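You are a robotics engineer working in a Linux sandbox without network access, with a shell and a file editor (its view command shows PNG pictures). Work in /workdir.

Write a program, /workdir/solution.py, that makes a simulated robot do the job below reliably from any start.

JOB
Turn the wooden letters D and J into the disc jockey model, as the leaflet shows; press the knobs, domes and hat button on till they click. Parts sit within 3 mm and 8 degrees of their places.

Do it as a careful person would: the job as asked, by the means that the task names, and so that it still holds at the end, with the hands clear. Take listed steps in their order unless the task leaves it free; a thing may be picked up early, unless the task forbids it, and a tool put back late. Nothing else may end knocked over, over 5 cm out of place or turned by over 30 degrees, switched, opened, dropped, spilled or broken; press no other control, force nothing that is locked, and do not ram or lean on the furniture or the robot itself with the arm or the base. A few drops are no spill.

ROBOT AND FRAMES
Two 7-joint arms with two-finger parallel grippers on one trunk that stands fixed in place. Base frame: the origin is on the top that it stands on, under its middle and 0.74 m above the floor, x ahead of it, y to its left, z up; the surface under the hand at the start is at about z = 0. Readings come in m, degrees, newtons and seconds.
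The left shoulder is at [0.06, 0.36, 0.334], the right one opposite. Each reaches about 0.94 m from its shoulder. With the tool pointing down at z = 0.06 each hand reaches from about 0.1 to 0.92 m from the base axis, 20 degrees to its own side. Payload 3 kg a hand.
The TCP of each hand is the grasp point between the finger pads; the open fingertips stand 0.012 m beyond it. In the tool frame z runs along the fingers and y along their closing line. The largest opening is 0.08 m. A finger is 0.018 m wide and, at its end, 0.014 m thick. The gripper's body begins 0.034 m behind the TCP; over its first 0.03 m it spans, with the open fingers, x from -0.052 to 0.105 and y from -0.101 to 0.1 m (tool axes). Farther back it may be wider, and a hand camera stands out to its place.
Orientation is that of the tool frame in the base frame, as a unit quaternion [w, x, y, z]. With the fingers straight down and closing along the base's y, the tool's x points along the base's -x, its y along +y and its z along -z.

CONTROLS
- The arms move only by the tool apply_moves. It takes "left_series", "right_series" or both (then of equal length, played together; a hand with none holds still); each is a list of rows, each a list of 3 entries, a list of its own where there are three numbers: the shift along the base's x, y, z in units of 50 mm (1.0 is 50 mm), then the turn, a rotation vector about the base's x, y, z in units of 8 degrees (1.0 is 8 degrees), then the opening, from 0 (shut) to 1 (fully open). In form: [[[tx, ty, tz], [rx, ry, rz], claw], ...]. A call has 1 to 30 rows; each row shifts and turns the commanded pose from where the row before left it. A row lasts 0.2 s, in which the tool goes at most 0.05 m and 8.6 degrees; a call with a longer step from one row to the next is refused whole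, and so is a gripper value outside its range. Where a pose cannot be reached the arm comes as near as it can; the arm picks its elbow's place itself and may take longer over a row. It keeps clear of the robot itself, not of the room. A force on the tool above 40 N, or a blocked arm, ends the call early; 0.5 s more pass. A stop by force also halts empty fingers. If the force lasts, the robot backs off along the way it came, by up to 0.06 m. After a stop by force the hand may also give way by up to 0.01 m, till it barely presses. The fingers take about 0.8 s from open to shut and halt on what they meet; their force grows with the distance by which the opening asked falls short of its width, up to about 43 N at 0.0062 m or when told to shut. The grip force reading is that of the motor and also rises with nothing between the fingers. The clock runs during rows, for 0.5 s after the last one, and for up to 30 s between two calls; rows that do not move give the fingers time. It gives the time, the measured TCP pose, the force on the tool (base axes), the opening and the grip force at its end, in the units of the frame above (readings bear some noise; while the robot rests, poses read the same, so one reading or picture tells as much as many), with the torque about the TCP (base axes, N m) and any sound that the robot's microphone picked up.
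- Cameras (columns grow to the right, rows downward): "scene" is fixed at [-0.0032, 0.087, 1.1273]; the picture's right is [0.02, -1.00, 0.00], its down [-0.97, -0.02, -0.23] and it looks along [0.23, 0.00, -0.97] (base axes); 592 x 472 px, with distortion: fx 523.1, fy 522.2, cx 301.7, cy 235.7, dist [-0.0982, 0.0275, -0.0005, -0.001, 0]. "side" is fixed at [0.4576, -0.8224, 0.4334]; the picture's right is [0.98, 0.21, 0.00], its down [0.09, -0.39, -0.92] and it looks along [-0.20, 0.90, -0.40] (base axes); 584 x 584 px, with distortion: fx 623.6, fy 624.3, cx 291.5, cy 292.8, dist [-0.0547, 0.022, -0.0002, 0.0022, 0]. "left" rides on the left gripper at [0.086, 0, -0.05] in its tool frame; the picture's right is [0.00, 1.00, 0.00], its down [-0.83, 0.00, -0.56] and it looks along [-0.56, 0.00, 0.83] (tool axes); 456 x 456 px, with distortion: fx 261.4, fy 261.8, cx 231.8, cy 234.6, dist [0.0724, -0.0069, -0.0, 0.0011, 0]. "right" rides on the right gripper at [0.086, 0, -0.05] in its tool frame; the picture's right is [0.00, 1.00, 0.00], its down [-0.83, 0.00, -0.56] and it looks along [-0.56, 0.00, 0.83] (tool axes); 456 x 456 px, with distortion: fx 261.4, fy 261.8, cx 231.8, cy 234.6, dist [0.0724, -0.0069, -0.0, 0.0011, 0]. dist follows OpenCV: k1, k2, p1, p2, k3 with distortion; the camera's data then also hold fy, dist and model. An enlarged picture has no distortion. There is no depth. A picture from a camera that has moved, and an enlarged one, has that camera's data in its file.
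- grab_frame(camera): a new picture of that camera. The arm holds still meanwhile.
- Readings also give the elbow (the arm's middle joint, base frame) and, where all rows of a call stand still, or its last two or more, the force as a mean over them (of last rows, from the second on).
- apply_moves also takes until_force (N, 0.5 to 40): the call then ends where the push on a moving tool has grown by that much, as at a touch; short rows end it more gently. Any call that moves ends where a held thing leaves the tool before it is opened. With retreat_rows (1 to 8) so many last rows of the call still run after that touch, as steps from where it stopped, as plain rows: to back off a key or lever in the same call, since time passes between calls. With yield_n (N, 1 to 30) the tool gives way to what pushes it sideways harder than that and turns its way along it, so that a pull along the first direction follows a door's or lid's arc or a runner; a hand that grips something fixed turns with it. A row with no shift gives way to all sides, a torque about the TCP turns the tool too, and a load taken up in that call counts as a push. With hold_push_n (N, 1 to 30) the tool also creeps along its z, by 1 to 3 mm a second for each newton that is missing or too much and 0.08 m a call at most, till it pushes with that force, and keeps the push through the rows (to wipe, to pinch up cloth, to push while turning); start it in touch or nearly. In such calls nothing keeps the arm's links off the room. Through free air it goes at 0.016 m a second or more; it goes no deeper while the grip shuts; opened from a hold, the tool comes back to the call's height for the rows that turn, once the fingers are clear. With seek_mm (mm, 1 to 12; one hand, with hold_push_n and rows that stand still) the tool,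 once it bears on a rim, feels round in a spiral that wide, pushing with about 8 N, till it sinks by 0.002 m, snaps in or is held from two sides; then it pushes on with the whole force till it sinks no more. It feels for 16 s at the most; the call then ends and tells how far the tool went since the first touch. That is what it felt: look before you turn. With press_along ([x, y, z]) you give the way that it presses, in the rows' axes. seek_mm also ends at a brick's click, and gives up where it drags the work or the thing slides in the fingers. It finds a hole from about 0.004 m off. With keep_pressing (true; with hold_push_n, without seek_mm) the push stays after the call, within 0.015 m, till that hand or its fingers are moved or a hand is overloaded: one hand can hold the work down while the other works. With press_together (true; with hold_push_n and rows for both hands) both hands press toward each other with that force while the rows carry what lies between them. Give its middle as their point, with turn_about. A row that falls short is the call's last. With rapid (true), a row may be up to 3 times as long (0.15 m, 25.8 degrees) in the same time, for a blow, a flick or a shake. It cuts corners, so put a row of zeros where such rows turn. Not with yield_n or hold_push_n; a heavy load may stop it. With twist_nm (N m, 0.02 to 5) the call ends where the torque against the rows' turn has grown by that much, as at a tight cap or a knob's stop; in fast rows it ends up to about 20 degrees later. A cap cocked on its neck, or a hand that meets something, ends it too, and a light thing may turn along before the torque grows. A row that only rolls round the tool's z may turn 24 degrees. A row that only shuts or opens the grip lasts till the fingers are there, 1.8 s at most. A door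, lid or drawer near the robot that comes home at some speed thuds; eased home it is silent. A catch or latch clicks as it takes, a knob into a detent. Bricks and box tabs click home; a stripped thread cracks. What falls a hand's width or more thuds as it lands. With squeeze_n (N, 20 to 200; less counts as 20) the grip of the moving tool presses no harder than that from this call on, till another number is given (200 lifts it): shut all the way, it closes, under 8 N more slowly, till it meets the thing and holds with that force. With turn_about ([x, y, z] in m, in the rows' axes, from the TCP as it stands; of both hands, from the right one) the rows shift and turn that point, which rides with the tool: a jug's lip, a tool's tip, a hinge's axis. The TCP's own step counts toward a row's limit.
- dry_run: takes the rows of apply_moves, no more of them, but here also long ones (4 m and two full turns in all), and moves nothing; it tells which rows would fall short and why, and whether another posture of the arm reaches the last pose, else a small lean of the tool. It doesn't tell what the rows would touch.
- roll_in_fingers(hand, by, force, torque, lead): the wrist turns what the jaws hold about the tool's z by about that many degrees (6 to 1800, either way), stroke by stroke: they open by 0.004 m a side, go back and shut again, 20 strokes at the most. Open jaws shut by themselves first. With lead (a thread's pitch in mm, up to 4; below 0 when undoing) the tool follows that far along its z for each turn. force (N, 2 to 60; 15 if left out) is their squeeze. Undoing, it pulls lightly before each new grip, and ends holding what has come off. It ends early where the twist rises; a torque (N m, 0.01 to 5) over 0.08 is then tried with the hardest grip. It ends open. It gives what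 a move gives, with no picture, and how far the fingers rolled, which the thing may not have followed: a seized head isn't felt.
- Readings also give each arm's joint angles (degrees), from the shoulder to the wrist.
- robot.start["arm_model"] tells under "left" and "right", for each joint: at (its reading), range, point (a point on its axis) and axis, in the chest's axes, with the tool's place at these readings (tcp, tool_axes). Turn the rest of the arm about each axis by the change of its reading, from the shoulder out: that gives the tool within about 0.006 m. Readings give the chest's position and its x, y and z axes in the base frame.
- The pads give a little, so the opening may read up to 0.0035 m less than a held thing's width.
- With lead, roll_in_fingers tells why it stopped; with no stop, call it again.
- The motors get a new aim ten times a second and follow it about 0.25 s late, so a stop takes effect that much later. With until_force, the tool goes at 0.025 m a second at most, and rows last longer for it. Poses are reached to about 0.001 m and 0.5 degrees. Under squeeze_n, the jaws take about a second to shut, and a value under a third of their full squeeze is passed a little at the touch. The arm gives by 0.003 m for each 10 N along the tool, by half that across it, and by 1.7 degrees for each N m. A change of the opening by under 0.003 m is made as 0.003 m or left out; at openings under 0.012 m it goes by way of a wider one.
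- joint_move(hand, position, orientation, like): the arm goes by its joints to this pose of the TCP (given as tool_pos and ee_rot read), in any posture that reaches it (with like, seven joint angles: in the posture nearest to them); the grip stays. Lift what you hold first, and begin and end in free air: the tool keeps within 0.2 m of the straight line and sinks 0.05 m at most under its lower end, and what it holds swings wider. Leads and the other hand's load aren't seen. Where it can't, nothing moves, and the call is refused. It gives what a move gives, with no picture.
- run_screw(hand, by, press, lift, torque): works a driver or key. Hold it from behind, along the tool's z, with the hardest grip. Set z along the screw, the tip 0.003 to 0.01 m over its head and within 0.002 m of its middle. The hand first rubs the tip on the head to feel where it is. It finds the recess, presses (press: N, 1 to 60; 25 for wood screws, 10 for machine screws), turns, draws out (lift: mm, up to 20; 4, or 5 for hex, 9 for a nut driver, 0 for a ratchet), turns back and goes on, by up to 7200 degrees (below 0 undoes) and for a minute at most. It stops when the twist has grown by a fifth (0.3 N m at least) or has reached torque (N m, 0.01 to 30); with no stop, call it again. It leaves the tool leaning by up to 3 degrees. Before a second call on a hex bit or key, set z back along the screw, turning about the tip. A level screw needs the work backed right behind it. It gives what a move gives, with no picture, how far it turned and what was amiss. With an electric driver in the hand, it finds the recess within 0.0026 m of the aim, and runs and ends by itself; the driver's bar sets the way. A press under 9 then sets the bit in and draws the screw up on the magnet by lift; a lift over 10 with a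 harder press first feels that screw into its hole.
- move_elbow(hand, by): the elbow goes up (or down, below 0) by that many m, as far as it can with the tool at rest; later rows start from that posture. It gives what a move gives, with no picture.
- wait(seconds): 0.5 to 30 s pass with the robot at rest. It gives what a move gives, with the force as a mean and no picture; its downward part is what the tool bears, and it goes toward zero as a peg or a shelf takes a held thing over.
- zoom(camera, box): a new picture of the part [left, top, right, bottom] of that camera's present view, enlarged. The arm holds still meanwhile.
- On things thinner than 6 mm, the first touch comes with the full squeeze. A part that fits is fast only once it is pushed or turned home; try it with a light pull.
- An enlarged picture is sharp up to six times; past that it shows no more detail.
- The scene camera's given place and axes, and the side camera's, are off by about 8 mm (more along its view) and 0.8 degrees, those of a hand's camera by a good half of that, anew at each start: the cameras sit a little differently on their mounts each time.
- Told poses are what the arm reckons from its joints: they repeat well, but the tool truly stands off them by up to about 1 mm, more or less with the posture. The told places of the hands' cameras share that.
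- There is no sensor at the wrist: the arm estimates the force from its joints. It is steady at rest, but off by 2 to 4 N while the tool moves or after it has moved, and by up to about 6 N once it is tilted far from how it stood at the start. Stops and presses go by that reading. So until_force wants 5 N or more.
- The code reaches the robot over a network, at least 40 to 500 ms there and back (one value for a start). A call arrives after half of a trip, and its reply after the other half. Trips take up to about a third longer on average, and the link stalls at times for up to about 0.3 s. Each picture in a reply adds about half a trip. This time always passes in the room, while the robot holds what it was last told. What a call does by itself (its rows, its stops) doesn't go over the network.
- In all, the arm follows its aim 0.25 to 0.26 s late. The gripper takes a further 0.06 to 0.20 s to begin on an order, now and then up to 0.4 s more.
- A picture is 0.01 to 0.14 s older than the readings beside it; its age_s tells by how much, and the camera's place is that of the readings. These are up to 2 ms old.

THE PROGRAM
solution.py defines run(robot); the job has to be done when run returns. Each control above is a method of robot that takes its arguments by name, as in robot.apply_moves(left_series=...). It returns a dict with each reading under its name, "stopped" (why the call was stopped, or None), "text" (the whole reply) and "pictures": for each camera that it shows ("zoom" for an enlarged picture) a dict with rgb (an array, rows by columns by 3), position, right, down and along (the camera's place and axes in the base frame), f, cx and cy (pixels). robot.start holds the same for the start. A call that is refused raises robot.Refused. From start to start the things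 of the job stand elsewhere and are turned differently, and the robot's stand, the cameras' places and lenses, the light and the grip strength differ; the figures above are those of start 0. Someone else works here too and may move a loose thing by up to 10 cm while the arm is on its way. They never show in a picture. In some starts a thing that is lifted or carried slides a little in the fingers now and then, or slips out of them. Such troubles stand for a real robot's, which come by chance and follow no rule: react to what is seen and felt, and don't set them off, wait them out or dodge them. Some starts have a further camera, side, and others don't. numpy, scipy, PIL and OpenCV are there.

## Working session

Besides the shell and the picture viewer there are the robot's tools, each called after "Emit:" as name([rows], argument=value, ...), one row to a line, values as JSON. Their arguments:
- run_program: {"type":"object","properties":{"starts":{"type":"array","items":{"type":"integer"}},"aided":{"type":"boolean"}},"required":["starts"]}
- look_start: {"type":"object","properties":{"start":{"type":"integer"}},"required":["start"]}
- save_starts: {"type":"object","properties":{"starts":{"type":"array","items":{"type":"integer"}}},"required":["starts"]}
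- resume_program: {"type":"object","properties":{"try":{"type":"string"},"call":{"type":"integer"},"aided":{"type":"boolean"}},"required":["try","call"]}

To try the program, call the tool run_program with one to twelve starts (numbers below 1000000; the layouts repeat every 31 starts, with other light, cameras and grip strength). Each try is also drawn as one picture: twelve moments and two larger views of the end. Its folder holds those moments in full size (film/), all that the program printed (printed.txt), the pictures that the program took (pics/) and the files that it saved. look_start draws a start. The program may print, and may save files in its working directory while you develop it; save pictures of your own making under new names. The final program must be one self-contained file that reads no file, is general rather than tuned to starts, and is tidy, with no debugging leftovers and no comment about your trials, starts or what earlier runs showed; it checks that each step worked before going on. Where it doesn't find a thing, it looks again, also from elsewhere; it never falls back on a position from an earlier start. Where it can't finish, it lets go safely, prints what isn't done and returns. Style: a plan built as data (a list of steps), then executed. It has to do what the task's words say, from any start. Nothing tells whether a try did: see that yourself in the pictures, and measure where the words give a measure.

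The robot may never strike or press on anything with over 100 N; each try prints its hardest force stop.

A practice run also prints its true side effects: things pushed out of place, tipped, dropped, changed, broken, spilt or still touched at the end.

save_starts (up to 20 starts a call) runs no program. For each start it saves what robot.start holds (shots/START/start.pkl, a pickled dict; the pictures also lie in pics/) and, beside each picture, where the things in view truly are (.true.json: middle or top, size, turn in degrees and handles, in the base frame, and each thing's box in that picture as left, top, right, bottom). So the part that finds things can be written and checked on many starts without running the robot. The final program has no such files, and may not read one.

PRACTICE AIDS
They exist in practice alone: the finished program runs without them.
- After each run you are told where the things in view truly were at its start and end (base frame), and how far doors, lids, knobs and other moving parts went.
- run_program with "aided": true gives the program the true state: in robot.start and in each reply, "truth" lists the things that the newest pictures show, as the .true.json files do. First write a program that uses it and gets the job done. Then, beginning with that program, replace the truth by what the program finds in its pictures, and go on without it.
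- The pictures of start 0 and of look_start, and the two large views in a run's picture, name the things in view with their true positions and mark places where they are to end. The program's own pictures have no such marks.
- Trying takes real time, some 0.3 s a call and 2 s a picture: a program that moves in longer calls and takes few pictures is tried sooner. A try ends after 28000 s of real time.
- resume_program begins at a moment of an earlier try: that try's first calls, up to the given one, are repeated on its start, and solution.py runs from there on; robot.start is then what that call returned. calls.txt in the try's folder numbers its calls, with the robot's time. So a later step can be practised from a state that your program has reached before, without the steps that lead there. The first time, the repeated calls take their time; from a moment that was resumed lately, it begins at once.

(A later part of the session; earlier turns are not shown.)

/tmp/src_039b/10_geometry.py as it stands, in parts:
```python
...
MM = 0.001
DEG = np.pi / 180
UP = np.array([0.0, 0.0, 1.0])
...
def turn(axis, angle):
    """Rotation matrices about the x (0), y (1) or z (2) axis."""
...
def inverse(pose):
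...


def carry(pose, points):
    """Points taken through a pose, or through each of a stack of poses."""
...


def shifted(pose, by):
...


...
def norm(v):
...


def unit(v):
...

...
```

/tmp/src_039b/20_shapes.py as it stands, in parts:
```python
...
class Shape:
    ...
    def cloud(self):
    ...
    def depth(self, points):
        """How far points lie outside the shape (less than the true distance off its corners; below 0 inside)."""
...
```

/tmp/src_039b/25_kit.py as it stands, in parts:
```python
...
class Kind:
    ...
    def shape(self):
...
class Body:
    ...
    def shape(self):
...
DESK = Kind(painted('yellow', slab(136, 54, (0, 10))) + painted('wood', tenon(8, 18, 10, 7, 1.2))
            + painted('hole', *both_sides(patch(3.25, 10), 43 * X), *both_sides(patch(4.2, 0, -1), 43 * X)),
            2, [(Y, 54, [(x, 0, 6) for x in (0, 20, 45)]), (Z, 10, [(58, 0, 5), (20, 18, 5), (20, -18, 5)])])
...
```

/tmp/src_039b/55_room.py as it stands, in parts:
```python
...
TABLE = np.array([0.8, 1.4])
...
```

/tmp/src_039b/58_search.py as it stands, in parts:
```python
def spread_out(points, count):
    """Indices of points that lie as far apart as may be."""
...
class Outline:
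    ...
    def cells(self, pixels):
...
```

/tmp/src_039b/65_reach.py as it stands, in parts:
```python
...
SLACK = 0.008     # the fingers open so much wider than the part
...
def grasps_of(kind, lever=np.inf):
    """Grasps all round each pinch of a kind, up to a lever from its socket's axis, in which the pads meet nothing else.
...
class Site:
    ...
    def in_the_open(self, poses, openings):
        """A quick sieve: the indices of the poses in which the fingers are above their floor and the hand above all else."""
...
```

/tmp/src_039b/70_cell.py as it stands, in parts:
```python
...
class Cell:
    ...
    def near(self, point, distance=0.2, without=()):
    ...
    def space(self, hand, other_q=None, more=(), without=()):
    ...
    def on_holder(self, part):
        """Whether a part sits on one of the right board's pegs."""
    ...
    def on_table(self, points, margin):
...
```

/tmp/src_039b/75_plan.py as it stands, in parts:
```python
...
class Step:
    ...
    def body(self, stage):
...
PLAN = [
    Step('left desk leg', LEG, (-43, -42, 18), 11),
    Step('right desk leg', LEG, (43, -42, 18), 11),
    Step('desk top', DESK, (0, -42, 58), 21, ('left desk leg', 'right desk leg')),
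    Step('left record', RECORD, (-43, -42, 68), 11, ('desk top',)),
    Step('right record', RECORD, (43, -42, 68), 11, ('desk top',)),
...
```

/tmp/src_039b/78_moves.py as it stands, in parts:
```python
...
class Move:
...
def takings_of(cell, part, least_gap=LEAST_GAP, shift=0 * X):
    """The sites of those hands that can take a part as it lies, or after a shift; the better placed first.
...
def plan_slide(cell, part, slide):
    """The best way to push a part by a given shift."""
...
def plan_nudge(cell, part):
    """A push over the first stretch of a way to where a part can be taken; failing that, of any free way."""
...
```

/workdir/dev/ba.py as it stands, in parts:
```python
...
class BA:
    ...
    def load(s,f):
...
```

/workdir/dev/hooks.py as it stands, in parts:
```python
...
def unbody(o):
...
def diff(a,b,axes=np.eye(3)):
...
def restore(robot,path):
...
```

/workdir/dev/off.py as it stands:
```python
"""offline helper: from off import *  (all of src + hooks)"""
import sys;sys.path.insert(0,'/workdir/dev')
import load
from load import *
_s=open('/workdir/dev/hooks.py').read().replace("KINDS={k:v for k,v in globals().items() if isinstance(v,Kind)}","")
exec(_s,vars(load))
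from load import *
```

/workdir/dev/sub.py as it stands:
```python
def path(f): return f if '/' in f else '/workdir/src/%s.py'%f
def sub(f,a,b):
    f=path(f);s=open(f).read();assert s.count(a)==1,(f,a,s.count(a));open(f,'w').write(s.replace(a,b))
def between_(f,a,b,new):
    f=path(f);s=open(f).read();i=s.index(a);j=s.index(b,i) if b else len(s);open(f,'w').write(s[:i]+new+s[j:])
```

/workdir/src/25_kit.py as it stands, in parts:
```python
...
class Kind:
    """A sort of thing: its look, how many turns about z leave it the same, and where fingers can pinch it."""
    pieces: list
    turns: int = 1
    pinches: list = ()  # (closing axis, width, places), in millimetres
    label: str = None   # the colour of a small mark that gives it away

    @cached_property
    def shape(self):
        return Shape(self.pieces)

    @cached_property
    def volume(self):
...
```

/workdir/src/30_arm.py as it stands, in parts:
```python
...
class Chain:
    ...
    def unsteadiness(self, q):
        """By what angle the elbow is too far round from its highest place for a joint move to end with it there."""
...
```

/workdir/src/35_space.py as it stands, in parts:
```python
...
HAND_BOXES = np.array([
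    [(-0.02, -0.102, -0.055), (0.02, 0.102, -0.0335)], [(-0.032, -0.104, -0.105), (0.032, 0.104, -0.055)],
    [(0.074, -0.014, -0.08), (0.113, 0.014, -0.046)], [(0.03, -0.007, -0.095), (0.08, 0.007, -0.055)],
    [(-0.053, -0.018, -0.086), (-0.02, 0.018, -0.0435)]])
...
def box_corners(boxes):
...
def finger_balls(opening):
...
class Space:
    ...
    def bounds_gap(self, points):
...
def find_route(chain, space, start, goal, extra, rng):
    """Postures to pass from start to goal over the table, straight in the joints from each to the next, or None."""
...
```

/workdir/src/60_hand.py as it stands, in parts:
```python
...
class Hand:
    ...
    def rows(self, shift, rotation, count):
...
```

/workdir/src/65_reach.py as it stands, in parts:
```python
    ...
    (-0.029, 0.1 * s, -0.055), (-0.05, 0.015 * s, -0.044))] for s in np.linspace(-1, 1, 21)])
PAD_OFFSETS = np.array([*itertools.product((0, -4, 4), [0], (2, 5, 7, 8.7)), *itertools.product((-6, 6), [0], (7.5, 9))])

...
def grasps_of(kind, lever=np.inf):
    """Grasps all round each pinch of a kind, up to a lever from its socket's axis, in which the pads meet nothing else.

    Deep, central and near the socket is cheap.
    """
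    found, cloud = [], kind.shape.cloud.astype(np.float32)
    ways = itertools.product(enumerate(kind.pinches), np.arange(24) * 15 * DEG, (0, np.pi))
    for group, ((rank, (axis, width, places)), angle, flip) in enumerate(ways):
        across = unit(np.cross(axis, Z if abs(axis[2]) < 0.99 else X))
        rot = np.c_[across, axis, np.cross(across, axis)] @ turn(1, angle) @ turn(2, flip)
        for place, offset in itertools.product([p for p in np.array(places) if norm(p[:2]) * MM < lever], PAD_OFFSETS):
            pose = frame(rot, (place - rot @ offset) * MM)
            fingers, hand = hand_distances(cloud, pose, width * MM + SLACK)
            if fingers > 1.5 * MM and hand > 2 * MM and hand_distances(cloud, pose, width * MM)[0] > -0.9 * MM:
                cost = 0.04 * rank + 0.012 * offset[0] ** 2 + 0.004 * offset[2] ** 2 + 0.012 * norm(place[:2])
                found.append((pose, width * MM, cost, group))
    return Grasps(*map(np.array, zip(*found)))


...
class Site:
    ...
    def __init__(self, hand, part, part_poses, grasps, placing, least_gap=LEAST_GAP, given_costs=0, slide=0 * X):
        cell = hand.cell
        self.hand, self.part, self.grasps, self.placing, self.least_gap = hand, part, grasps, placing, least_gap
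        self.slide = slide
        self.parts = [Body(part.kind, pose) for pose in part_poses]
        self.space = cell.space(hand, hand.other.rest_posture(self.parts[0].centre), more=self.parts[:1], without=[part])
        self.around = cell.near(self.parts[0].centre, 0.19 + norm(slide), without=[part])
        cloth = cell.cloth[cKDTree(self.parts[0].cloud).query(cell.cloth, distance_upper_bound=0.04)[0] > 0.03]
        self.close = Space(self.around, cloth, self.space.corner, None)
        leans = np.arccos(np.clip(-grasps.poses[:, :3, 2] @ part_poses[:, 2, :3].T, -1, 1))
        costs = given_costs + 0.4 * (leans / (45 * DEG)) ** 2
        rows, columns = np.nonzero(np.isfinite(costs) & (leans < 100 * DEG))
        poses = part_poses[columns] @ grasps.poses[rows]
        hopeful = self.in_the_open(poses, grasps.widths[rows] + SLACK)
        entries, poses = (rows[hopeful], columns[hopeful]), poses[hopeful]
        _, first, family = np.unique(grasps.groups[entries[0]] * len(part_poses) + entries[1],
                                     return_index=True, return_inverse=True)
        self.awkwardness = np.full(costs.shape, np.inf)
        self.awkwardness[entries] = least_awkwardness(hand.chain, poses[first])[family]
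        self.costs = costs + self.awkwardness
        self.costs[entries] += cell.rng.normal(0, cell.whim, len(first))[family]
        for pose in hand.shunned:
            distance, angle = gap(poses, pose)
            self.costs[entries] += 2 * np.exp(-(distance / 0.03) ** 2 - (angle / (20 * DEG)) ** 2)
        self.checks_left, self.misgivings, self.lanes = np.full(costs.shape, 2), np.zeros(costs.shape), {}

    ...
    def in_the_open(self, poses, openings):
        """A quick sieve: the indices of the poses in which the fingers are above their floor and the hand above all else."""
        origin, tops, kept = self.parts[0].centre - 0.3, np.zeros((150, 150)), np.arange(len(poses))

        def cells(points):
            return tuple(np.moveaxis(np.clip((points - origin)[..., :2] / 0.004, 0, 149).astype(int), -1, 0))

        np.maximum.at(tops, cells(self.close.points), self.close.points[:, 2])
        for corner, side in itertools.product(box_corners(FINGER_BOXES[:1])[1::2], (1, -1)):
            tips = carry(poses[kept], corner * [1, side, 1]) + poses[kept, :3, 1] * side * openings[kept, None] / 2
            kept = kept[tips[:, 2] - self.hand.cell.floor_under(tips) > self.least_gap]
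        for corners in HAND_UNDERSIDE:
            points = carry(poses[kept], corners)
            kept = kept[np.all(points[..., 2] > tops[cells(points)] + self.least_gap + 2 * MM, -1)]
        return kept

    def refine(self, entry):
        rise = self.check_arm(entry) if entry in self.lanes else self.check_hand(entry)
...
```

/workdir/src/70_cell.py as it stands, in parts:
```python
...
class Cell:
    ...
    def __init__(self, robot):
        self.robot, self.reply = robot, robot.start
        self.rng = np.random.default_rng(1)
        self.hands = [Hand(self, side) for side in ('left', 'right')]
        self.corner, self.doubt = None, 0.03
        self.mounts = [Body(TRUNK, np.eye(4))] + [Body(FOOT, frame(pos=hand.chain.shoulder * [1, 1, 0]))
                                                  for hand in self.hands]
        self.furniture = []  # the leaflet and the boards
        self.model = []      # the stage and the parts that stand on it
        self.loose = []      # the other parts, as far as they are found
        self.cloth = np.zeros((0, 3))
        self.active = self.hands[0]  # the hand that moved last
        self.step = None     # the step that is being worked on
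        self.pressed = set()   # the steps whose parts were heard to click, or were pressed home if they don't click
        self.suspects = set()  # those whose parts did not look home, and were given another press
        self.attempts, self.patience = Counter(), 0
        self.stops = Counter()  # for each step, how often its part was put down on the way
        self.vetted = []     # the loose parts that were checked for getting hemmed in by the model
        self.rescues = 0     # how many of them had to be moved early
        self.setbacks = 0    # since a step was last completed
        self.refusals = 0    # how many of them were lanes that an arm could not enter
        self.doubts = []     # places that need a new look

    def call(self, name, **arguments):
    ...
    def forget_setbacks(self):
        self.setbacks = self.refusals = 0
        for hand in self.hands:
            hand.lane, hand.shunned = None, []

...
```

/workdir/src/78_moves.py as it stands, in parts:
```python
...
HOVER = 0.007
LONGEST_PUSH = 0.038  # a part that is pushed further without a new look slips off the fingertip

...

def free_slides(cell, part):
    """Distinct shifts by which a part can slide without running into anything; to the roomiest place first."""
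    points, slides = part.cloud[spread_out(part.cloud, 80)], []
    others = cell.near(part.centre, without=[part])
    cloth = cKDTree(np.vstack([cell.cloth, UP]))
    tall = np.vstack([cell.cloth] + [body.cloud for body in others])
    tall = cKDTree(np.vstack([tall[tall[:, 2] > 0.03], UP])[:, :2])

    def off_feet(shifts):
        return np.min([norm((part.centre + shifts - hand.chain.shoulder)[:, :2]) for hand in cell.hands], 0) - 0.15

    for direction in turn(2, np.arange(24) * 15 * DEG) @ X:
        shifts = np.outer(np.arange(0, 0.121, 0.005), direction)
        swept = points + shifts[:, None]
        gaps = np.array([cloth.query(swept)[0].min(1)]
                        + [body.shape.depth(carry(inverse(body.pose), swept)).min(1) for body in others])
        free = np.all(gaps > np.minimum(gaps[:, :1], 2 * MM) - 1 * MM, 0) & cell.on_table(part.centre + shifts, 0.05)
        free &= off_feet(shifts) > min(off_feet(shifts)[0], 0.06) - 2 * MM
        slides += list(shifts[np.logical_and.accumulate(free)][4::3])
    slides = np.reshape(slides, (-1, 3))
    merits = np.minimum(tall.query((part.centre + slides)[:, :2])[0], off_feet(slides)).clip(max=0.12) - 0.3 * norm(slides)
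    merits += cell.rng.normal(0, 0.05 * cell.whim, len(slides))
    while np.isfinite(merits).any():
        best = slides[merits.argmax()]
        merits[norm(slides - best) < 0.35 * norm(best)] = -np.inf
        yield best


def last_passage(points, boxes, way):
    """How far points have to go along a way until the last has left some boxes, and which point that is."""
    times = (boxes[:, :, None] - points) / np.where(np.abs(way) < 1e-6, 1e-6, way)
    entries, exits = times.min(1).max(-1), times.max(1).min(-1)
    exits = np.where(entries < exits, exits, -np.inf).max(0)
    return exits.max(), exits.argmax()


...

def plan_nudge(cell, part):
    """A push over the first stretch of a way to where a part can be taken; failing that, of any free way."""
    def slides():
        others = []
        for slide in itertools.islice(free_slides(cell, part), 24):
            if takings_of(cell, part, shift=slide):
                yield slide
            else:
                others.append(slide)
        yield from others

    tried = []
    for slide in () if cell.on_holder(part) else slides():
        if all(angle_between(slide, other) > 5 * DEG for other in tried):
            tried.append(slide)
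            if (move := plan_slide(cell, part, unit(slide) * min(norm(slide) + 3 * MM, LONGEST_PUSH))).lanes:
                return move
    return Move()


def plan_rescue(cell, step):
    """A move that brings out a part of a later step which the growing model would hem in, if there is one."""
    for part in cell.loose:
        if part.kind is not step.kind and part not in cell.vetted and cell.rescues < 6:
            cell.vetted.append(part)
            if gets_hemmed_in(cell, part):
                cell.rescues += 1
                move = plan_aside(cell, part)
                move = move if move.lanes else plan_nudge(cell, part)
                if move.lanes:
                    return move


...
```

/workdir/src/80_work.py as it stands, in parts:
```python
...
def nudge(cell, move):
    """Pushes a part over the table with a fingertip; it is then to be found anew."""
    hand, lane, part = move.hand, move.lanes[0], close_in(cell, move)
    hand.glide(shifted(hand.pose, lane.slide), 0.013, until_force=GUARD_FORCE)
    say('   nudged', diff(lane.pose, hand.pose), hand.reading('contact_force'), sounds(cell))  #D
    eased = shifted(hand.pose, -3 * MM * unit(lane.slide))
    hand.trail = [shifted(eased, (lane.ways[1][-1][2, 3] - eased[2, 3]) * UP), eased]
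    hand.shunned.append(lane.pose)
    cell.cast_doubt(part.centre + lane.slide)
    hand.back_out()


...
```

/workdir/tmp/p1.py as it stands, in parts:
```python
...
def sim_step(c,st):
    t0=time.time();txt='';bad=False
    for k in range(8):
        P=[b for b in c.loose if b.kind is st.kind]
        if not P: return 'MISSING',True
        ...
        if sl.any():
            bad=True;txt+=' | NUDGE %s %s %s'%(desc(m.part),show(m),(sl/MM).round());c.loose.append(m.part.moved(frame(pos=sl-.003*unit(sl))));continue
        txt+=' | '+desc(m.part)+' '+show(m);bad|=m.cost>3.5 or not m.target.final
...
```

View /workdir/tmp/a.png

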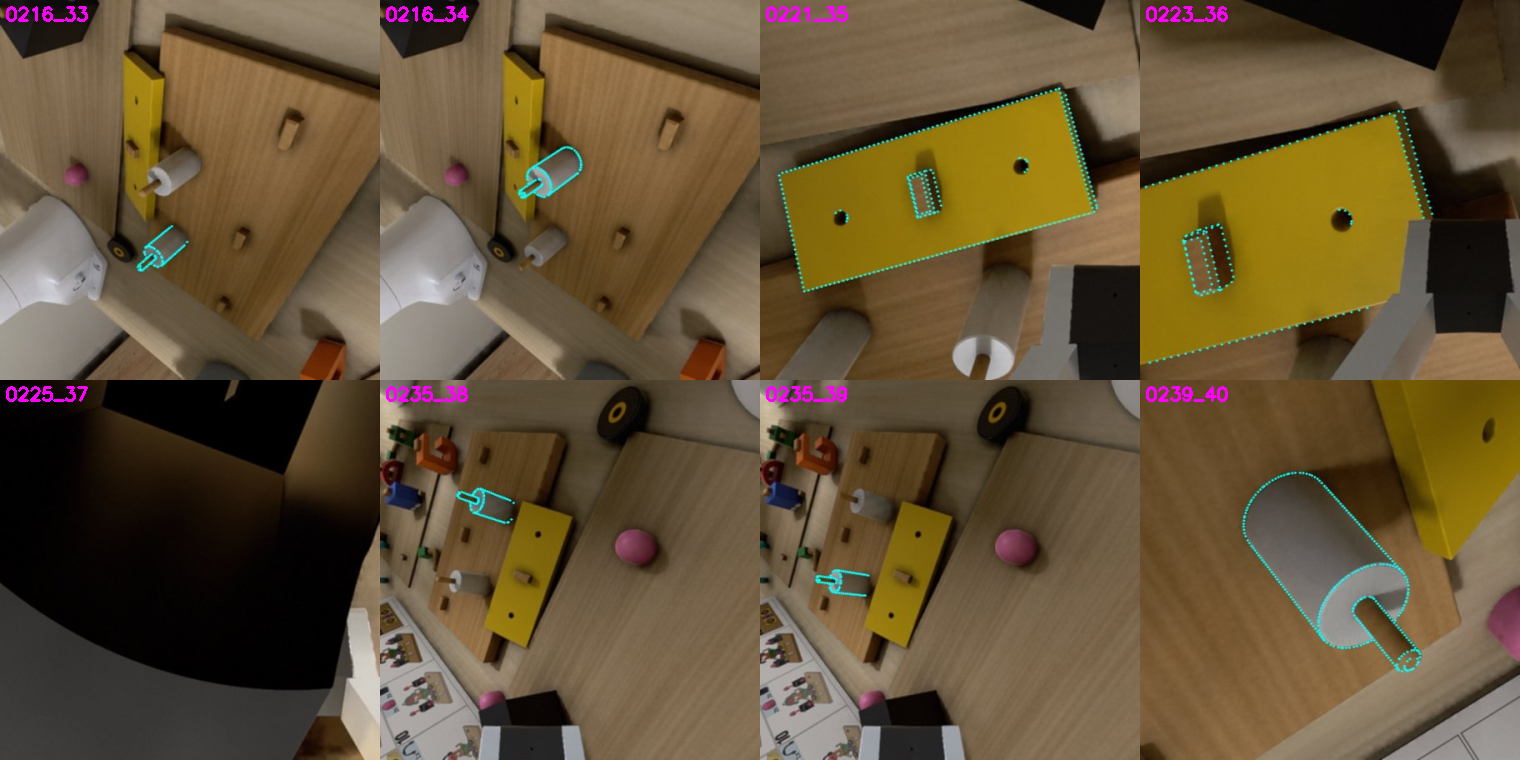

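```bash
cd /workdir; sed -n 110,201p src/25_kit.py; grep -n "def tenon" -A8 src/20_shapes.py; cat src/75_plan.py
```

```text
    """Pinches on a rod of 10 mm, at shares of its length and turned round it by so many degrees."""
    way = np.subtract(end, start)
    ring = rot_of(np.outer(np.array(degrees) * DEG, unit(way))) @ unit(np.cross(way, UP))
    return [(axis, 10, start + np.outer(shares, way)) for axis in ring]


def cone(radius, z, rim, dot):
    return [(colour, upright(patch(r, 0, layer) + (0, z, 0), -20))
            for colour, r, layer in (('grey', radius, 1), ('black', radius - rim, 2), ('grey', dot, 3))]


def letter_j():
    bend = np.linspace(180, 270, 7)
    outer = [(-23, 27)] + arc((-9, 14), 14, bend) + arc((9, 14), 14, bend + 90) + [(23, 45)]
    inner = [(-11, 27)] + arc((-6, 18), 5, bend) + arc((6, 18), 5, bend + 90) + [(11, 45)]
    return band(outer, inner, 20) + [block((-14, 23), (-10, 10), (45, 54))]


def letter_d():
    bend = np.linspace(0, 180, 17)
    outer, inner = arc((0, 8.8), (26, 25.9), bend), arc((0, 10), (14.1, 15.1), bend)
    return band(outer, inner, 20) + [prism([(-26, 0), (26, 0), outer[0], inner[0], inner[-1], outer[-1]], 20)]


def headband():
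    outer = [(34, -42)] + arc((0, -25.7), (34, 34.3), np.linspace(0, 77, 9))
    inner = [(28.5, -42)] + arc((0, -25.7), (28.5, 28.7), np.linspace(0, 75, 9))
    cup = lathe([(11, 28.5), (13, 30.5), (13, 37.5), (10, 40.5)], 24)[:, ::-1] - 50 * Z
    return [half for piece in band(outer, inner, 12) + [cup] for half in both_sides(piece)]


def toy_arm(path):
    return (painted('green', slab(16, 18, (0, 13))) + painted('wood', *limb(path, 5), ball(path[-1], 6))
            + slot(7, 7))


REACHING_PATH = [(-3.4, -11.2, 6), (-14, -26, 6), (-15.2, -48, 6)]
RAISED_PATH = [(10.9, 0, 7), (22.8, 0, 9.7), (24.9, 0, 12.4), (24, 0, 38)]

STAGE_PEGS = Kind(painted('wood', *both_sides(peg(3, STAGE_TOP, 11, 1), (43, -42, 0)),
                          *(tenon(18, 8, STAGE_TOP, 10.2, 1.1) + (x, y, 0) for x, y in ((-96, 30), (0, 24), (96, 30)))))
STAGE = Kind(painted('wood', slab(248.8, 158.8, (0, STAGE_TOP))) + STAGE_PEGS.pieces)
LEG = Kind(painted('white', lathe([(12, 0), (12, 40)])) + painted('wood', peg(3, 40, 21, 1.2)) + round_socket(3),
           ROUND, [(X, 24, [(0, 0, z) for z in (30, 20, 10)])])
DESK = Kind(painted('yellow', slab(136, 54, (0, 10))) + painted('wood', tenon(8, 18, 10, 7, 1.2))
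            + painted('hole', *both_sides(patch(3.25, 10), 43 * X), *both_sides(patch(4.2, 0, -1), 43 * X)),
            2, [(Y, 54, [(x, 0, 6) for x in (0, 20, 45)]), (Z, 10, [(58, 0, 5), (20, 18, 5), (20, -18, 5)])])
RECORD = Kind(painted('black', lathe([(21, 0), (21, 9)], 48)) + painted('yellow', patch(8.1, 9))
              + painted('black', patch(4.5, 9, 2)), ROUND, [(X, 42, [(0, 0, 6)]), (Z, 9, [(14, 0, 4.5)])], 'yellow')
MIXER = Kind(painted('purple', slab(28, 48, (0, 14)))
             + painted('wood', *(peg(2.5, 14, 7, 1) + y * Y for y in (-13, 13))) + slot(8, 18),
             2, [(Y, 48, [(0, 0, 7)]), (X, 28, [(0, 0, 7), (0, 14, 7)])])
KNOB = Kind(painted('orange', lathe([(7, 0), (7, 13.5), (5.5, 15)])) + round_socket(2.5),
            ROUND, [(X, 14, [(0, 0, 9), (0, 0, 5)])])
TROUSERS = Kind(painted('blue', slab(38, 24, (0, 46))) + painted('wood', tenon(18, 8, 46, 10, 1.2)) + slot(18, 8)
                + painted('white', *(shoe for y in (-12, 12) for shoe in both_sides(upright(np.vstack(
                    [patch(3, 0) + (x, 4, 0) for x in (4.5, 15)]), y)))),
                2, [(X, 38, [(0, 0, z) for z in (36, 23, 10)]),
                    (Y, 24, [(x, 0, z) for x in (0, 10) for z in (36, 23, 10)]), (Z, 56, [(0, 0, 28)])])
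SHIRT = Kind(painted('green', prism([(19, 0), (36, 17), (36, 24), (-36, 24), (-36, 17), (-19, 0)], 24),
                     slab(35, 24, (24, 39)))
             + painted('wood', tenon(14, 8, 39, 9, 1.1), *both_sides(tenon(7, 7, 24, 10, 1.1), 27 * X)) + slot(18, 8),
             2, [(Y, 24, [(0, 0, 30), (0, 0, 19), (0, 0, 8), (22, 0, 16)]), (X, 72, [(0, 0, 20.5)]),
                 (Z, 48, [(0, 0, 24)])])
REACHING_ARM = Kind(toy_arm(REACHING_PATH), 1, [(X, 16, [(0, 1, 7)]), (Z, 13, [(0, 1, 6.5)])]
                    + round_rod(*REACHING_PATH[:2], [0.45], (0, 15, -15))
                    + round_rod(*REACHING_PATH[1:], [0.45], (0, 15, -15, 30, -30, 68, -72, 90))
                    + [(turn(2, yaw * DEG) @ turn(1, roll * DEG) @ X, 12, REACHING_PATH[2:])
                       for yaw in (0, 25, -25) for roll in (0, 15, -15)])
RAISED_ARM = Kind(toy_arm(RAISED_PATH), 1, [(Y, 18, [(0, 0, 7), (3, 0, 7)]), (Z, 13, [(-2, 0, 6.5)]), (X, 38, [(11, 0, 10)])]
                  + round_rod(*RAISED_PATH[2:], (0.5, 0.63), (0, 79, 101, 90, 60, 120, 30, 150)))
HEAD = Kind(painted('orange', *letter_j()) + painted('wood', tenon(14, 8, 54, 7, 1.2)) + slot(14, 8), 1,
            [(Y, 20, [(0, 0, 49), (16, 0, 47), (17, 0, 30), (0, 0, 7), (-16, 0, 17)]), (X, 46, [(0, 0, 20)]),
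             (X, 12, [(17, 0, 33)]), (Z, 61, [(0, 0, 30.5)])])
HAT = Kind(painted('red', *letter_d()) + painted('wood', tenon(7, 7, 34, 9, 1), peg(2.5, 43, 7, 1)) + slot(14, 8), 2,
           [(Y, 20, [(0, 0, 29), (18, 0, 16), (0, 0, 5)]), (X, 52, [(0, 0, 5)])])
HEADPHONES = Kind(painted('teal', slab(18, 16, (0, 8.7)), *headband()) + painted('hole', slab(7.6, 7.6, (-0.03, 8.73))),
                  2, [(Y, 16, [(0, 0, 4.5)]), (X, 68, [(0, 0, -28)]), (Y, 12, [(22, 0, -3.5), (31, 0, -26)]),
                      (X, 5.5, [(31.2, 0, -27)]),
                      (unit(X + Z), 6, [(22, 0, -3.5)]), (X, 12, [(34.5, 0, -50)]), (Y, 26, [(34, 0, -50)])])
BUTTON = Kind(painted('white', lathe([(7.5, 0), (7.5, 11.5), (6, 13)])) + round_socket(2.5),
              ROUND, [(X, 15, [(0, 0, 7)]), (X, 15, [(0, 0, 3.5)])])
SPEAKER = Kind(painted('black', slab(44, 40, (0, 62))) + painted('wood', peg(3, 62, 8, 1.2)) + slot(18, 8)
               + cone(16.1, 21, 2.3, 4.9) + cone(7.8, 47, 1.1, 2.4),
               1, [(axis, width, [(0, 0, z) for z in (50, 31, 12)]) for axis, width in ((X, 44), (Y, 40))])
DOME = Kind(painted('pink', lathe([(12, 0), (12, 13.4), (10.8, 18.5), (9, 21.2), (6.1, 24)]))
            + round_socket(3), ROUND, [(X, 24, [(0, 0, 8)])])
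CAPS = (KNOB, BUTTON, DOME)

FINGER = Kind(painted('black', block((-8.8, 8.8), (0, 9.5), (-5.8, 9.5)))
              + painted('white', block((-8.8, 8.8), (9.5, 14.4), (-5.8, 9.5)), np.vstack(
                  [block((-8.4, 8.4), (8.2, 15.8), (-5.8,)), block((-12.2, 12.2), (20.5, 28.5), (-30,))])))
41:def tenon(width, depth, z, height, bevel):
42-    return np.vstack([slab(width, depth, (z, z + height - bevel)),
43-                      slab(width - 2 * bevel, depth - 2 * bevel, (z + height,))])
44-
45-
46-def patch(radius, z, layer=1):
47-    """A round mark on a level face: above it, or below it for a negative layer."""
48-    return lathe([(radius, z), (radius, z + 0.03 * layer)], 24)
49-


# ----------------------------------------------------------------------------
# The plan, in the leaflet's order
# ----------------------------------------------------------------------------

@dataclass(eq=False)
class Step:
    name: str
    kind: Kind
    seat: tuple          # where its socket's mouth comes to lie, in mm in the stage's frame
    depth: float         # how far the peg reaches into it, in mm
    after: tuple = ()    # the steps that it stands on
    clicks: bool = False
    binds: bool = False  # whether it is lopsided, and so can jam part way down its peg

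    def body(self, stage):
        return Body(self.kind, stage.pose @ frame(pos=np.array(self.seat) * MM), self)


PLAN = [
    Step('left desk leg', LEG, (-43, -42, 18), 11),
    Step('right desk leg', LEG, (43, -42, 18), 11),
    Step('desk top', DESK, (0, -42, 58), 21, ('left desk leg', 'right desk leg')),
    Step('left record', RECORD, (-43, -42, 68), 11, ('desk top',)),
    Step('right record', RECORD, (43, -42, 68), 11, ('desk top',)),
    Step('mixer', MIXER, (0, -42, 68), 7, ('desk top',)),
    Step('rear knob', KNOB, (0, -29, 82), 7, ('mixer',), clicks=True),
    Step('front knob', KNOB, (0, -55, 82), 7, ('mixer',), clicks=True),
    Step('trousers', TROUSERS, (0, 24, 18), 10.2),
    Step('shirt', SHIRT, (0, 24, 64), 10, ('trousers',)),
    Step('reaching arm', REACHING_ARM, (-27, 24, 88), 10, ('shirt',), binds=True),
    Step('raised arm', RAISED_ARM, (27, 24, 88), 10, ('shirt',), binds=True),
    Step('J head', HEAD, (0, 24, 103), 9, ('shirt',)),
    Step('D hat', HAT, (0, 24, 157), 7, ('J head',)),
    Step('headphones', HEADPHONES, (0, 24, 191.6), 15.4, ('D hat',)),
    Step('hat button', BUTTON, (0, 24, 200.3), 7, ('headphones',), clicks=True),
    Step('left speaker', SPEAKER, (-96, 30, 18), 10.2),
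    Step('right speaker', SPEAKER, (96, 30, 18), 10.2),
    Step('left dome', DOME, (-96, 30, 80), 8, ('left speaker',), clicks=True),
    Step('right dome', DOME, (96, 30, 80), 8, ('right speaker',), clicks=True),
]
```

```bash
cd /workdir; cat > /tmp/ed.py <<'E'
from sub import *
sub('25_kit','''    pinches: list = ()  # (closing axis, width, places), in millimetres''','''    pinches: list = ()  # (closing axis, width, places), in millimetres; a makeshift one ends with its extra cost''')
sub('25_kit','''            2, [(Y, 54, [(x, 0, 6) for x in (0, 20, 45)]), (Z, 10, [(58, 0, 5), (20, 18, 5), (20, -18, 5)])])''',
'''            2, [(Y, 54, [(x, 0, 6) for x in (0, 20, 45)]), (Z, 10, [(58, 0, 5), (20, 18, 5), (20, -18, 5)]),
                (X, 8, [(0, 0, 14.9)], 1.5), (Y, 18, [(0, 0, 14.9)], 2)])''')
sub('65_reach','''    for group, ((rank, (axis, width, places)), angle, flip) in enumerate(ways):''','''    for group, ((rank, (axis, width, places, *extra)), angle, flip) in enumerate(ways):''')
sub('65_reach','''                found.append((pose, width * MM, cost, group))''','''                found.append((pose, width * MM, cost + sum(extra), group))''')
sub('65_reach','''        hopeful = self.in_the_open(poses, grasps.widths[rows] + SLACK)
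''','''        hopeful = self.in_the_open(poses, grasps.widths[rows] + SLACK)
        if slide.any():
            hopeful = hopeful[self.in_the_open(shifted(poses[hopeful], slide), grasps.widths[rows[hopeful]] + SLACK)]
''')
sub('65_reach','''        """A quick sieve: the indices of the poses in which the fingers are above their floor and the hand above all else."""''',
'''        """A quick sieve: the indices of the poses with the fingers above their floor and the hand above all else."""''')
sub('65_reach','''            kept = kept[np.all(points[..., 2] > tops[cells(points)] + self.least_gap + 2 * MM, -1)]
''','''            kept = kept[np.all(points[..., 2] > tops[cells(points)] + self.least_gap + 2 * MM, -1)]
        for corners in np.split(np.vstack([box_corners(HAND_BOXES), WRIST_RING]), len(HAND_BOXES) + 1):
            kept = kept[self.close.bounds_gap(carry(poses[kept], corners)).min(-1) > self.least_gap + 2 * MM]
''')
sub('65_reach','''PAD_OFFSETS =''','''WRIST_RING = turn(2, np.arange(8) * 45 * DEG) @ [0.05, 0, -0.2]
PAD_OFFSETS =''')
between_('78_moves','def free_slides','def last_passage','''def room_round(cell, part, shifts):
    """How far, as far as it matters, a part lies from the robot's feet and from all that is tall, after some shifts."""
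    places = (part.centre + shifts)[:, :2]
    points = np.vstack([cell.cloth] + [body.cloud for body in cell.near(part.centre, without=[part])])
    tall = cKDTree(np.vstack([points[points[:, 2] > 0.03, :2], -TABLE]))
    return np.minimum.reduce([tall.query(places)[0], (cell.corner[:2] - places).min(1), off_feet(cell, places)]).clip(max=0.12)


def off_feet(cell, places):
    return np.min([norm(places[:, :2] - hand.chain.shoulder[:2]) for hand in cell.hands], 0) - 0.15


def free_slides(cell, part):
    """Distinct shifts by which a part can slide without running into anything; to the roomiest new place first."""
    points, slides = part.cloud[spread_out(part.cloud, 80)], []
    others = cell.near(part.centre, without=[part])
    cloth = cKDTree(np.vstack([cell.cloth, UP]))
    for direction in turn(2, np.arange(24) * 15 * DEG) @ X:
        shifts = np.outer(np.arange(0, 0.121, 0.005), direction)
        swept, berths = points + shifts[:, None], off_feet(cell, part.centre + shifts)
        gaps = np.array([cloth.query(swept)[0].min(1)]
                        + [body.shape.depth(carry(inverse(body.pose), swept)).min(1) for body in others])
        free = np.all(gaps > np.minimum(gaps[:, :1], 2 * MM) - 1 * MM, 0) & cell.on_table(part.centre + shifts, 0.03)
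        free &= berths > min(berths[0], 0.06) - 2 * MM
        slides += list(shifts[np.logical_and.accumulate(free)][4::3])
    slides = np.reshape(slides, (-1, 3))
    merits = room_round(cell, part, slides) - 0.3 * norm(slides) + cell.rng.normal(0, 0.05 * cell.whim, len(slides))
    for place in cell.dead_ends:
        merits -= 0.02 * (norm(part.centre + 0.02 * slides / norm(slides)[:, None] - place) < norm(part.centre - place))
    while np.isfinite(merits).any():
        best = slides[merits.argmax()]
        merits[norm(slides - best) < 0.35 * norm(best)] = -np.inf
        yield best


''')
between_('78_moves','def plan_nudge','def plan_rescue','''def plan_nudge(cell, part):
    """A push over the first stretch of a way to where a part can be taken; failing that, of one to no less room."""
    def stretches():
        useful, others = [], []
        for slide in itertools.islice(free_slides(cell, part), 24):
            if takings_of(cell, part, shift=slide):
                useful.append(slide)
                yield slide, LONGEST_PUSH
            elif np.diff(room_round(cell, part, np.outer([0, 1], slide)))[0] > -3 * MM - 0.05 * cell.whim:
                others.append(slide)
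        yield from itertools.product(useful, [SHORT_PUSH])
        yield from itertools.product(others, [LONGEST_PUSH, SHORT_PUSH])

    tried = []
    for slide, longest in () if cell.on_holder(part) else stretches():
        stretch = unit(slide) * min(norm(slide) + 3 * MM, longest)
        if all(norm(stretch - other) > 3.5 * MM for other in tried):
            tried.append(stretch)
            if (move := plan_slide(cell, part, stretch)).lanes:
                return move
    return Move()


''')
sub('78_moves','''LONGEST_PUSH = 0.038 ''','''SHORT_PUSH = 0.02
LONGEST_PUSH = 0.038 ''')
sub('70_cell','''        self.doubts = []     # places that need a new look
''','''        self.dead_ends = []  # the places from which a part had to be pushed since then
        self.doubts = []     # places that need a new look
''')
sub('70_cell','''        self.setbacks = self.refusals = 0
''','''        self.setbacks, self.refusals, self.dead_ends = 0, 0, []
''')
sub('80_work','''    hand.shunned.append(lane.pose)
    cell.cast_doubt''','''    hand.shunned.append(lane.pose)
    cell.dead_ends.append(part.centre)
    cell.cast_doubt''')
sub('/workdir/tmp/p1.py',"            bad=True;txt+=' | NUDGE","            c.dead_ends.append(m.part.centre);bad=True;txt+=' | NUDGE")
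sub('/workdir/tmp/p1.py',"    t0=time.time();txt='';bad=False\n","    t0=time.time();txt='';bad=False;c.dead_ends=[]\n")
E
PYTHONPATH=dev python /tmp/ed.py; grep -n "pinches" src/*.py | grep -v "^src/25_kit"; grep -n "def shifted" -A5 src/10_geometry.py; timeout 500 python tmp/p13.py 039_start268 s10 'raised arm'
cat > tmp/p16.py <<'E'
import sys;sys.path.insert(0,'/workdir/tmp')
from p1 import *
import pickle
c=restore(None,'runs/039_start276/cp_s1.pkl');c.rescues=9
st=PLAN[2]
print(sim_step(c,st)[0])
c=restore(None,'runs/039_start276/cp_s1.pkl');c.rescues=9
d=pickle.load(open('runs/039_start276/ov/0221_35.pkl','rb'));b=unbody(d['bodies'])[0]
c.loose=[x for x in c.loose if x.kind is not DESK]+[b]
print(sim_step(c,st)[0])
g=grasps_of(DESK);print([(w,(g.widths==w).sum()) for w in np.unique(g.widths)])
E
timeout 400 python tmp/p16.py
```

```text
src/57_hull.py:17:            colour = np.where(depth < cover, colours if body.kind.pinches or body.kind.colour == WOOD else BACKDROP, colour)
src/65_reach.py:36:    ways = itertools.product(enumerate(kind.pinches), np.arange(24) * 15 * DEG, (0, np.pi))
67:def shifted(pose, by):
68-    return frame(pos=by) @ pose
69-
70-
71-def rot_of(vector):
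72-    return Rotation.from_rotvec(vector).as_matrix()
 | NUDGE (621,-207,8.4)y114^90 r 4.2 w72 30 [-33. -19.   0.] | NUDGE (590,-224,8.4)y114^90 r 3.6 w72 15 [-27. -27.   0.] | DOME(357,345,18.6)y-63 r 3.9 w24 15/15 | (565,-249,8.4)y114^90 r 8.5 w13 11/5 | (283,367,14.3)y161^90 l 3.1 w10 45/45 142s
 | NUDGE (227,416,14.4)y-73 l 2.7 w72 47 [38.  0.  0.] | (262,416,14.4)y-73 r 3.5 w54 30/30 21s
 | (307,202,19.1)y-177^24 r 4.6 w8 24/0 21s
[(np.float64(0.008), np.int64(10)), (np.float64(0.01), np.int64(808)), (np.float64(0.018000000000000002), np.int64(10)), (np.float64(0.054), np.int64(1292))]
```

```bash
cd /workdir; (timeout 560 python tmp/s1.py 039_start267 039_start268 039_start257 > /tmp/s1a.txt 2>&1 &) ; timeout 560 python tmp/s1.py 038_start229 039_start250 038_start225 > /tmp/s1b.txt 2>&1; sleep 5; cat /tmp/s1a.txt /tmp/s1b.txt | cut -c1-330
```

```text
[ 754|   6|   6|402]    refused joint_move stub
[ 754|   6|   6|407]    worked loose right [ 0.48 -0.29 -0.42 -2.73  0.27  2.18 -1.59] [ 0.48 -0.29 -0.42 -2.73  0.27  2.18 -1.59]
039_start267 7 ['in', 'over', 'right', 'right', 'right'] routes [(1, 0.1, 2), (1, 0.3, 3), (1, 0.1, 2), (1, 0.0, 1), (1, 0.0, 1), (1, 0.0, 1)] 6s
[1193|  21|  21|617]    refused joint_move stub
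[1193|  21|  21|622]    worked loose right [ 0.94 -0.29  0.02 -2.64 -0.44  2.   -2.73] [ 0.94 -0.29  0.02 -2.64 -0.44  2.   -2.73]
039_start267 12 ['in', 'over', 'right', 'right', 'right'] routes [(1, 3.8, 4), (1, 6.8, 4), (1, 0.0, 1), (1, 0.0, 1), (1, 0.0, 2), (1, 0.0, 1)] 15s
[1413|  29|  29|728]    refused joint_move stub
[1413|  29|  29|733]    worked loose left [-0.74  0.63 -0.19 -1.21 -0.44  1.43  1.36] [-0.74  0.63 -0.19 -1.21 -0.44  1.43  1.36]
039_start267 15 ['in', 'over', 'left', 'left', 'left'] routes [(1, 0.0, 2), (1, 0.1, 2), (1, 3.0, 3), (1, 0.7, 2), (1, 0.1, 1), (1, 0.0, 1), (1, 0.0, 1)] 8s
[ 837|  31|  31|443]    refused joint_move stub
[ 837|  31|  31|448]    worked loose right [ 1.08  0.26 -0.09 -2.08  0.34  1.92 -1.59] [ 1.08  0.26 -0.09 -2.08  0.34  1.92 -1.59]
039_start268 7 ['in', 'over', 'right', 'right', 'right'] routes [(1, 0.0, 2), (1, 0.0, 1), (1, 0.0, 1), (1, 0.0, 1), (1, 0.0, 1), (1, 0.0, 1)] 1s
[1245|  33|  33|637]    refused joint_move stub
[1245|  33|  33|642]    worked loose left [-0.83 -0.17 -0.37 -2.52  0.46  2.04 -1.16] [-0.83 -0.17 -0.37 -2.52  0.46  2.04 -1.16]
039_start268 12 ['in', 'over', 'left', 'left', 'left'] routes [(1, 0.0, 2), (1, 0.1, 3), (1, 0.1, 2), (1, 0.0, 1), (1, 0.0, 1), (1, 0.0, 1), (1, 0.0, 1)] 2s
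[1656|  40|  40|851]    refused joint_move stub
[1656|  40|  40|856]    worked loose right [ 0.98 -0.38 -0.02 -2.61  0.33  2.52 -0.44] [ 0.98 -0.38 -0.02 -2.61  0.33  2.52 -0.44]
039_start268 15 ['in', 'over', 'right', 'right', 'right'] routes [(1, 1.1, 3), (1, 0.0, 2), (1, 0.4, 3), (1, 0.2, 2), (1, 0.0, 1), (1, 0.1, 2), (1, 0.0, 1)] 7s
[ 559|  55|  55|367]    refused joint_move stub
[ 559|  55|  55|372]    worked loose left [-1.32  0.11  0.08 -2.39  0.58  2.71 -1.62] [-1.32  0.11  0.08 -2.39  0.58  2.71 -1.62]
039_start257 7 ['in', 'over', 'left', 'left', 'left'] routes [(1, 0.0, 2), (1, 0.5, 2), (1, 0.0, 1), (1, 0.1, 1), (1, 0.1, 1), (1, 0.0, 1)] 15s
[ 927|  58|  58|595]    refused joint_move stub
[ 927|  58|  58|600]    worked loose right [ 0.25 -0.05 -0.07 -2.42  0.47  1.85 -1.13] [ 0.25 -0.05 -0.07 -2.42  0.47  1.85 -1.13]
039_start257 12 ['in', 'over', 'right', 'right', 'right'] routes [(1, 0.1, 2), (1, 0.2, 2), (1, 0.0, 1), (1, 0.0, 1), (1, 0.1, 2), (1, 0.0, 1)] 3s
[1027|  64|  63|678]    refused joint_move stub
[1027|  64|  63|683]    worked loose left [-1.36  0.4   0.17 -1.56  0.29  1.75  3.42] [-1.36  0.4   0.17 -1.56  0.29  1.75  3.42]
039_start257 15 ['in', 'over', 'left', 'left', 'left'] routes [(1, 0.0, 2), (1, 0.0, 1), (1, 0.0, 1), (1, 1.1, 3), (1, 0.0, 1), (1, 0.1, 2), (1, 0.0, 1)] 5s
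[ 728|   9|   9|438]    refused joint_move stub
[ 728|   9|   9|443]    worked loose left [-0.58 -0.08 -0.11 -2.56 -0.46  2.03  1.36] [-0.58 -0.08 -0.11 -2.56 -0.46  2.03  1.36]
038_start229 7 ['in', 'over', 'left', 'left', 'left'] routes [(1, 0.1, 2), (1, 0.1, 2), (1, 0.1, 2), (1, 0.0, 1), (1, 0.1, 2), (1, 0.0, 1)] 9s
[1460|  12|  12|798]    refused joint_move stub
[1460|  12|  12|803]    worked loose left [-0.89 -0.17 -0.3  -2.52  0.48  2.04 -1.16] [-0.89 -0.17 -0.3  -2.52  0.48  2.04 -1.16]
038_start229 12 ['in', 'over', 'left', 'left', 'left'] routes [(1, 0.1, 2), (1, 0.1, 2), (1, 0.0, 1), (1, 0.0, 1), (1, 0.0, 1), (1, 0.0, 1)] 3s
[1570|  18|  18|885]    refused joint_move stub
[1570|  18|  18|890]    worked loose left [-0.76  0.2  -0.03 -1.81 -0.19  1.32  1.82] [-0.76  0.2  -0.03 -1.81 -0.19  1.32  1.82]
038_start229 15 ['in', 'over', 'left', 'left', 'left'] routes [(1, 0.4, 4), (1, 0.5, 2), (1, 0.4, 2), (1, 0.0, 1), (1, 0.0, 1), (1, 0.0, 1)] 6s
[ 670|  19|  19|330]    refused joint_move stub
[ 670|  19|  19|335]    worked loose left [-1.04 -0.32 -0.46 -2.83  0.6   2.25 -0.93] [-1.04 -0.32 -0.46 -2.83  0.6   2.25 -0.93]
039_start250 7 ['in', 'over', 'left', 'left', 'left'] routes [(1, 0.1, 2), (1, 0.1, 2), (1, 0.0, 2), (1, 0.0, 1), (1, 0.0, 1), (1, 0.0, 1)] 1s
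[1284|  21|  21|615]    refused joint_move stub
[1284|  21|  21|620]    worked loose right [ 0.56  0.27  0.25 -1.98  0.4   1.87 -1.13] [ 0.56  0.27  0.25 -1.98  0.4   1.87 -1.13]
039_start250 12 ['in', 'over', 'right', 'right', 'right'] routes [(1, 0.1, 2), (1, 0.1, 2), (1, 0.0, 2), (1, 0.0, 1), (1, 0.1, 2), (1, 0.0, 1)] 1s
[1549|  29|  29|739]    refused joint_move stub
[1549|  29|  29|744]    worked loose right [ 0.77 -0.24  0.1  -2.43  0.51  2.31 -2.04] [ 0.77 -0.24  0.1  -2.43  0.51  2.31 -2.04]
039_start250 15 ['in', 'over', 'right', 'right', 'right'] routes [(1, 0.3, 3), (1, 0.6, 4), (1, 0.2, 2), (1, 0.0, 1), (1, 0.1, 2), (1, 0.0, 1)] 8s
[ 909|  80|  80|487]    refused joint_move stub
[ 909|  80|  80|492]    worked loose left [-0.65 -0.32  0.65 -2.79 -0.24  2.    1.13] [-0.65 -0.32  0.65 -2.79 -0.24  2.    1.13]
038_start225 7 ['in', 'over', 'left', 'left', 'left'] routes [(1, 0.0, 1), (1, 0.0, 1), (1, 0.0, 1), (1, 0.0, 1), (1, 0.0, 1), (1, 0.0, 1)] 51s
[1554|  82|  82|837]    refused joint_move stub
[1554|  82|  82|842]    worked loose right [ 0.82  0.22  0.32 -2.17 -0.29  2.72  0.7 ] [ 0.82  0.22  0.32 -2.17 -0.29  2.72  0.7 ]
038_start225 12 ['in', 'over', 'right', 'right', 'right'] routes [(1, 0.0, 2), (1, 0.0, 2), (1, 0.1, 2), (1, 0.0, 1), (1, 0.0, 1), (1, 0.1, 2), (1, 0.0, 1)] 2s
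[1684|  88|  89|928]    refused joint_move stub
[1684|  88|  89|933]    worked loose left [-0.7  -0.62 -0.37 -2.81  0.54  1.87 -0.47] [-0.7  -0.62 -0.37 -2.81  0.54  1.87 -0.47]
038_start225 15 ['in', 'over', 'left', 'left', 'left'] routes [(1, 0.0, 3), (1, 0.0, 1), (1, 0.1, 1), (1, 0.1, 2), (1, 0.1, 2), (1, 0.0, 1), (1, 0.0, 1)] 6s
```

```bash
cd /workdir; cat > tmp/b5.py <<'E'
import sys;sys.path.insert(0,'tmp')
from p1 import *
import pickle
rows=pickle.load(open('tmp/allmoves.pkl','rb'))
for run in sorted({r[0] for r in rows if r[0][:3] in ('038','039')}):
    R=[r for r in rows if r[0]==run and r[3]];c=restore(None,f'runs/{run}/cp_stock.pkl');H={h.side:h for h in c.hands};out=[]
    cps=sorted((pickle.load(open(f,'rb'))['reply']['time'],f) for f in glob.glob(f'runs/{run}/cp_s*.pkl'))
    u=[H[r[2]].chain.unsteadiness(r[5]) for r in R];i=0
    while i<len(R):
        if u[i]>0 and R[i][1]>cps[0][0]:
            j=i
            while j+1<len(R) and u[j]>0 and R[j+1][2]==R[i][2] and R[j+1][1]-R[j][1]<6: j+=1
            c=restore(None,[f for t,f in cps if t<R[i][1]][-1]);h=next(h for h in c.hands if h.side==R[i][2]);t=time.time()
            route=find_route(h.chain,c.space(h,R[i][7]),R[i][4],R[j][5],finger_balls(.04),c.rng)
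            out.append('%.0f:%s(%.0f,%.0f>%s,%.0fs)'%(R[i][1],len(route) if route else 'NONE',h.chain.unsteadiness(R[i][4])/DEG,u[j]/DEG,'%.0f'%(max(h.chain.unsteadiness(np.array(route)))/DEG) if route else '',time.time()-t));i=j
        i+=1
    print(run,*out,flush=True)
E
timeout 560 python tmp/b5.py
```

```text
038_start204 1102:2(-79,-73>-73,1s)
038_start205 1022:1(-33,-40>-40,0s) 1163:2(-65,-9>-9,0s) 1181:2(-12,-68>-43,0s)
038_start208
038_start213 1342:2(-24,-40>-31,0s)
038_start217 465:2(-35,-76>-76,0s) 1627:3(-58,-13>-2,0s) 1743:1(-38,-80>-80,0s) 1766:4(-80,-8>-8,0s)
038_start218 288:3(-8,-79>-37,0s)
038_start220 1024:1(-35,-35>-35,0s) 1118:2(-79,-77>-77,0s)
038_start224
038_start225 376:1(-31,-75>-75,0s)
038_start229 345:3(-38,-36>-2,1s) 429:1(-11,-49>-49,0s) 439:1(-40,-11>-11,0s) 453:1(-17,-79>-79,0s) 481:1(-37,-44>-44,0s) 1111:2(-40,-40>-2,0s) 1213:2(-33,-76>-62,0s) 1431:2(-38,-42>-2,0s)
038_start230
038_start231 382:2(-38,-80>-80,0s)
039_start250 1399:1(-37,-34>-34,0s) 1622:1(-34,-31>-31,0s)
039_start253
039_start254 866:1(-26,-5>-5,0s) 1101:2(-10,-38>-24,0s)
039_start257 704:4(-61,-1>-1,0s)
039_start258
039_start259 820:2(-56,7>7,0s) 852:2(-71,-40>-38,0s) 1122:1(-52,3>3,0s)
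039_start264
039_start265 462:2(-60,-21>-21,0s) 482:2(-73,-21>-21,0s) 1235:1(-61,-14>-14,0s)
039_start267 1058:1(-32,90>90,0s) 1210:2(-66,-6>-6,0s) 1231:2(-9,-67>-41,0s) 1311:1(-63,4>4,0s) 1331:2(2,-48>-26,0s) 2007:1(-39,-12>-12,0s)
039_start268 752:3(-57,-76>-4,1s) 769:5(3,-67>-30,0s) 1496:2(-24,-16>-2,0s) 1516:2(-72,-75>-75,0s) 1642:1(-54,4>4,0s)
039_start274 531:1(-14,-40>-40,0s) 1316:2(-37,-40>-32,0s)
039_start276 1230:2(-38,-39>-3,1s) 1429:2(-19,-70>-46,0s)
```

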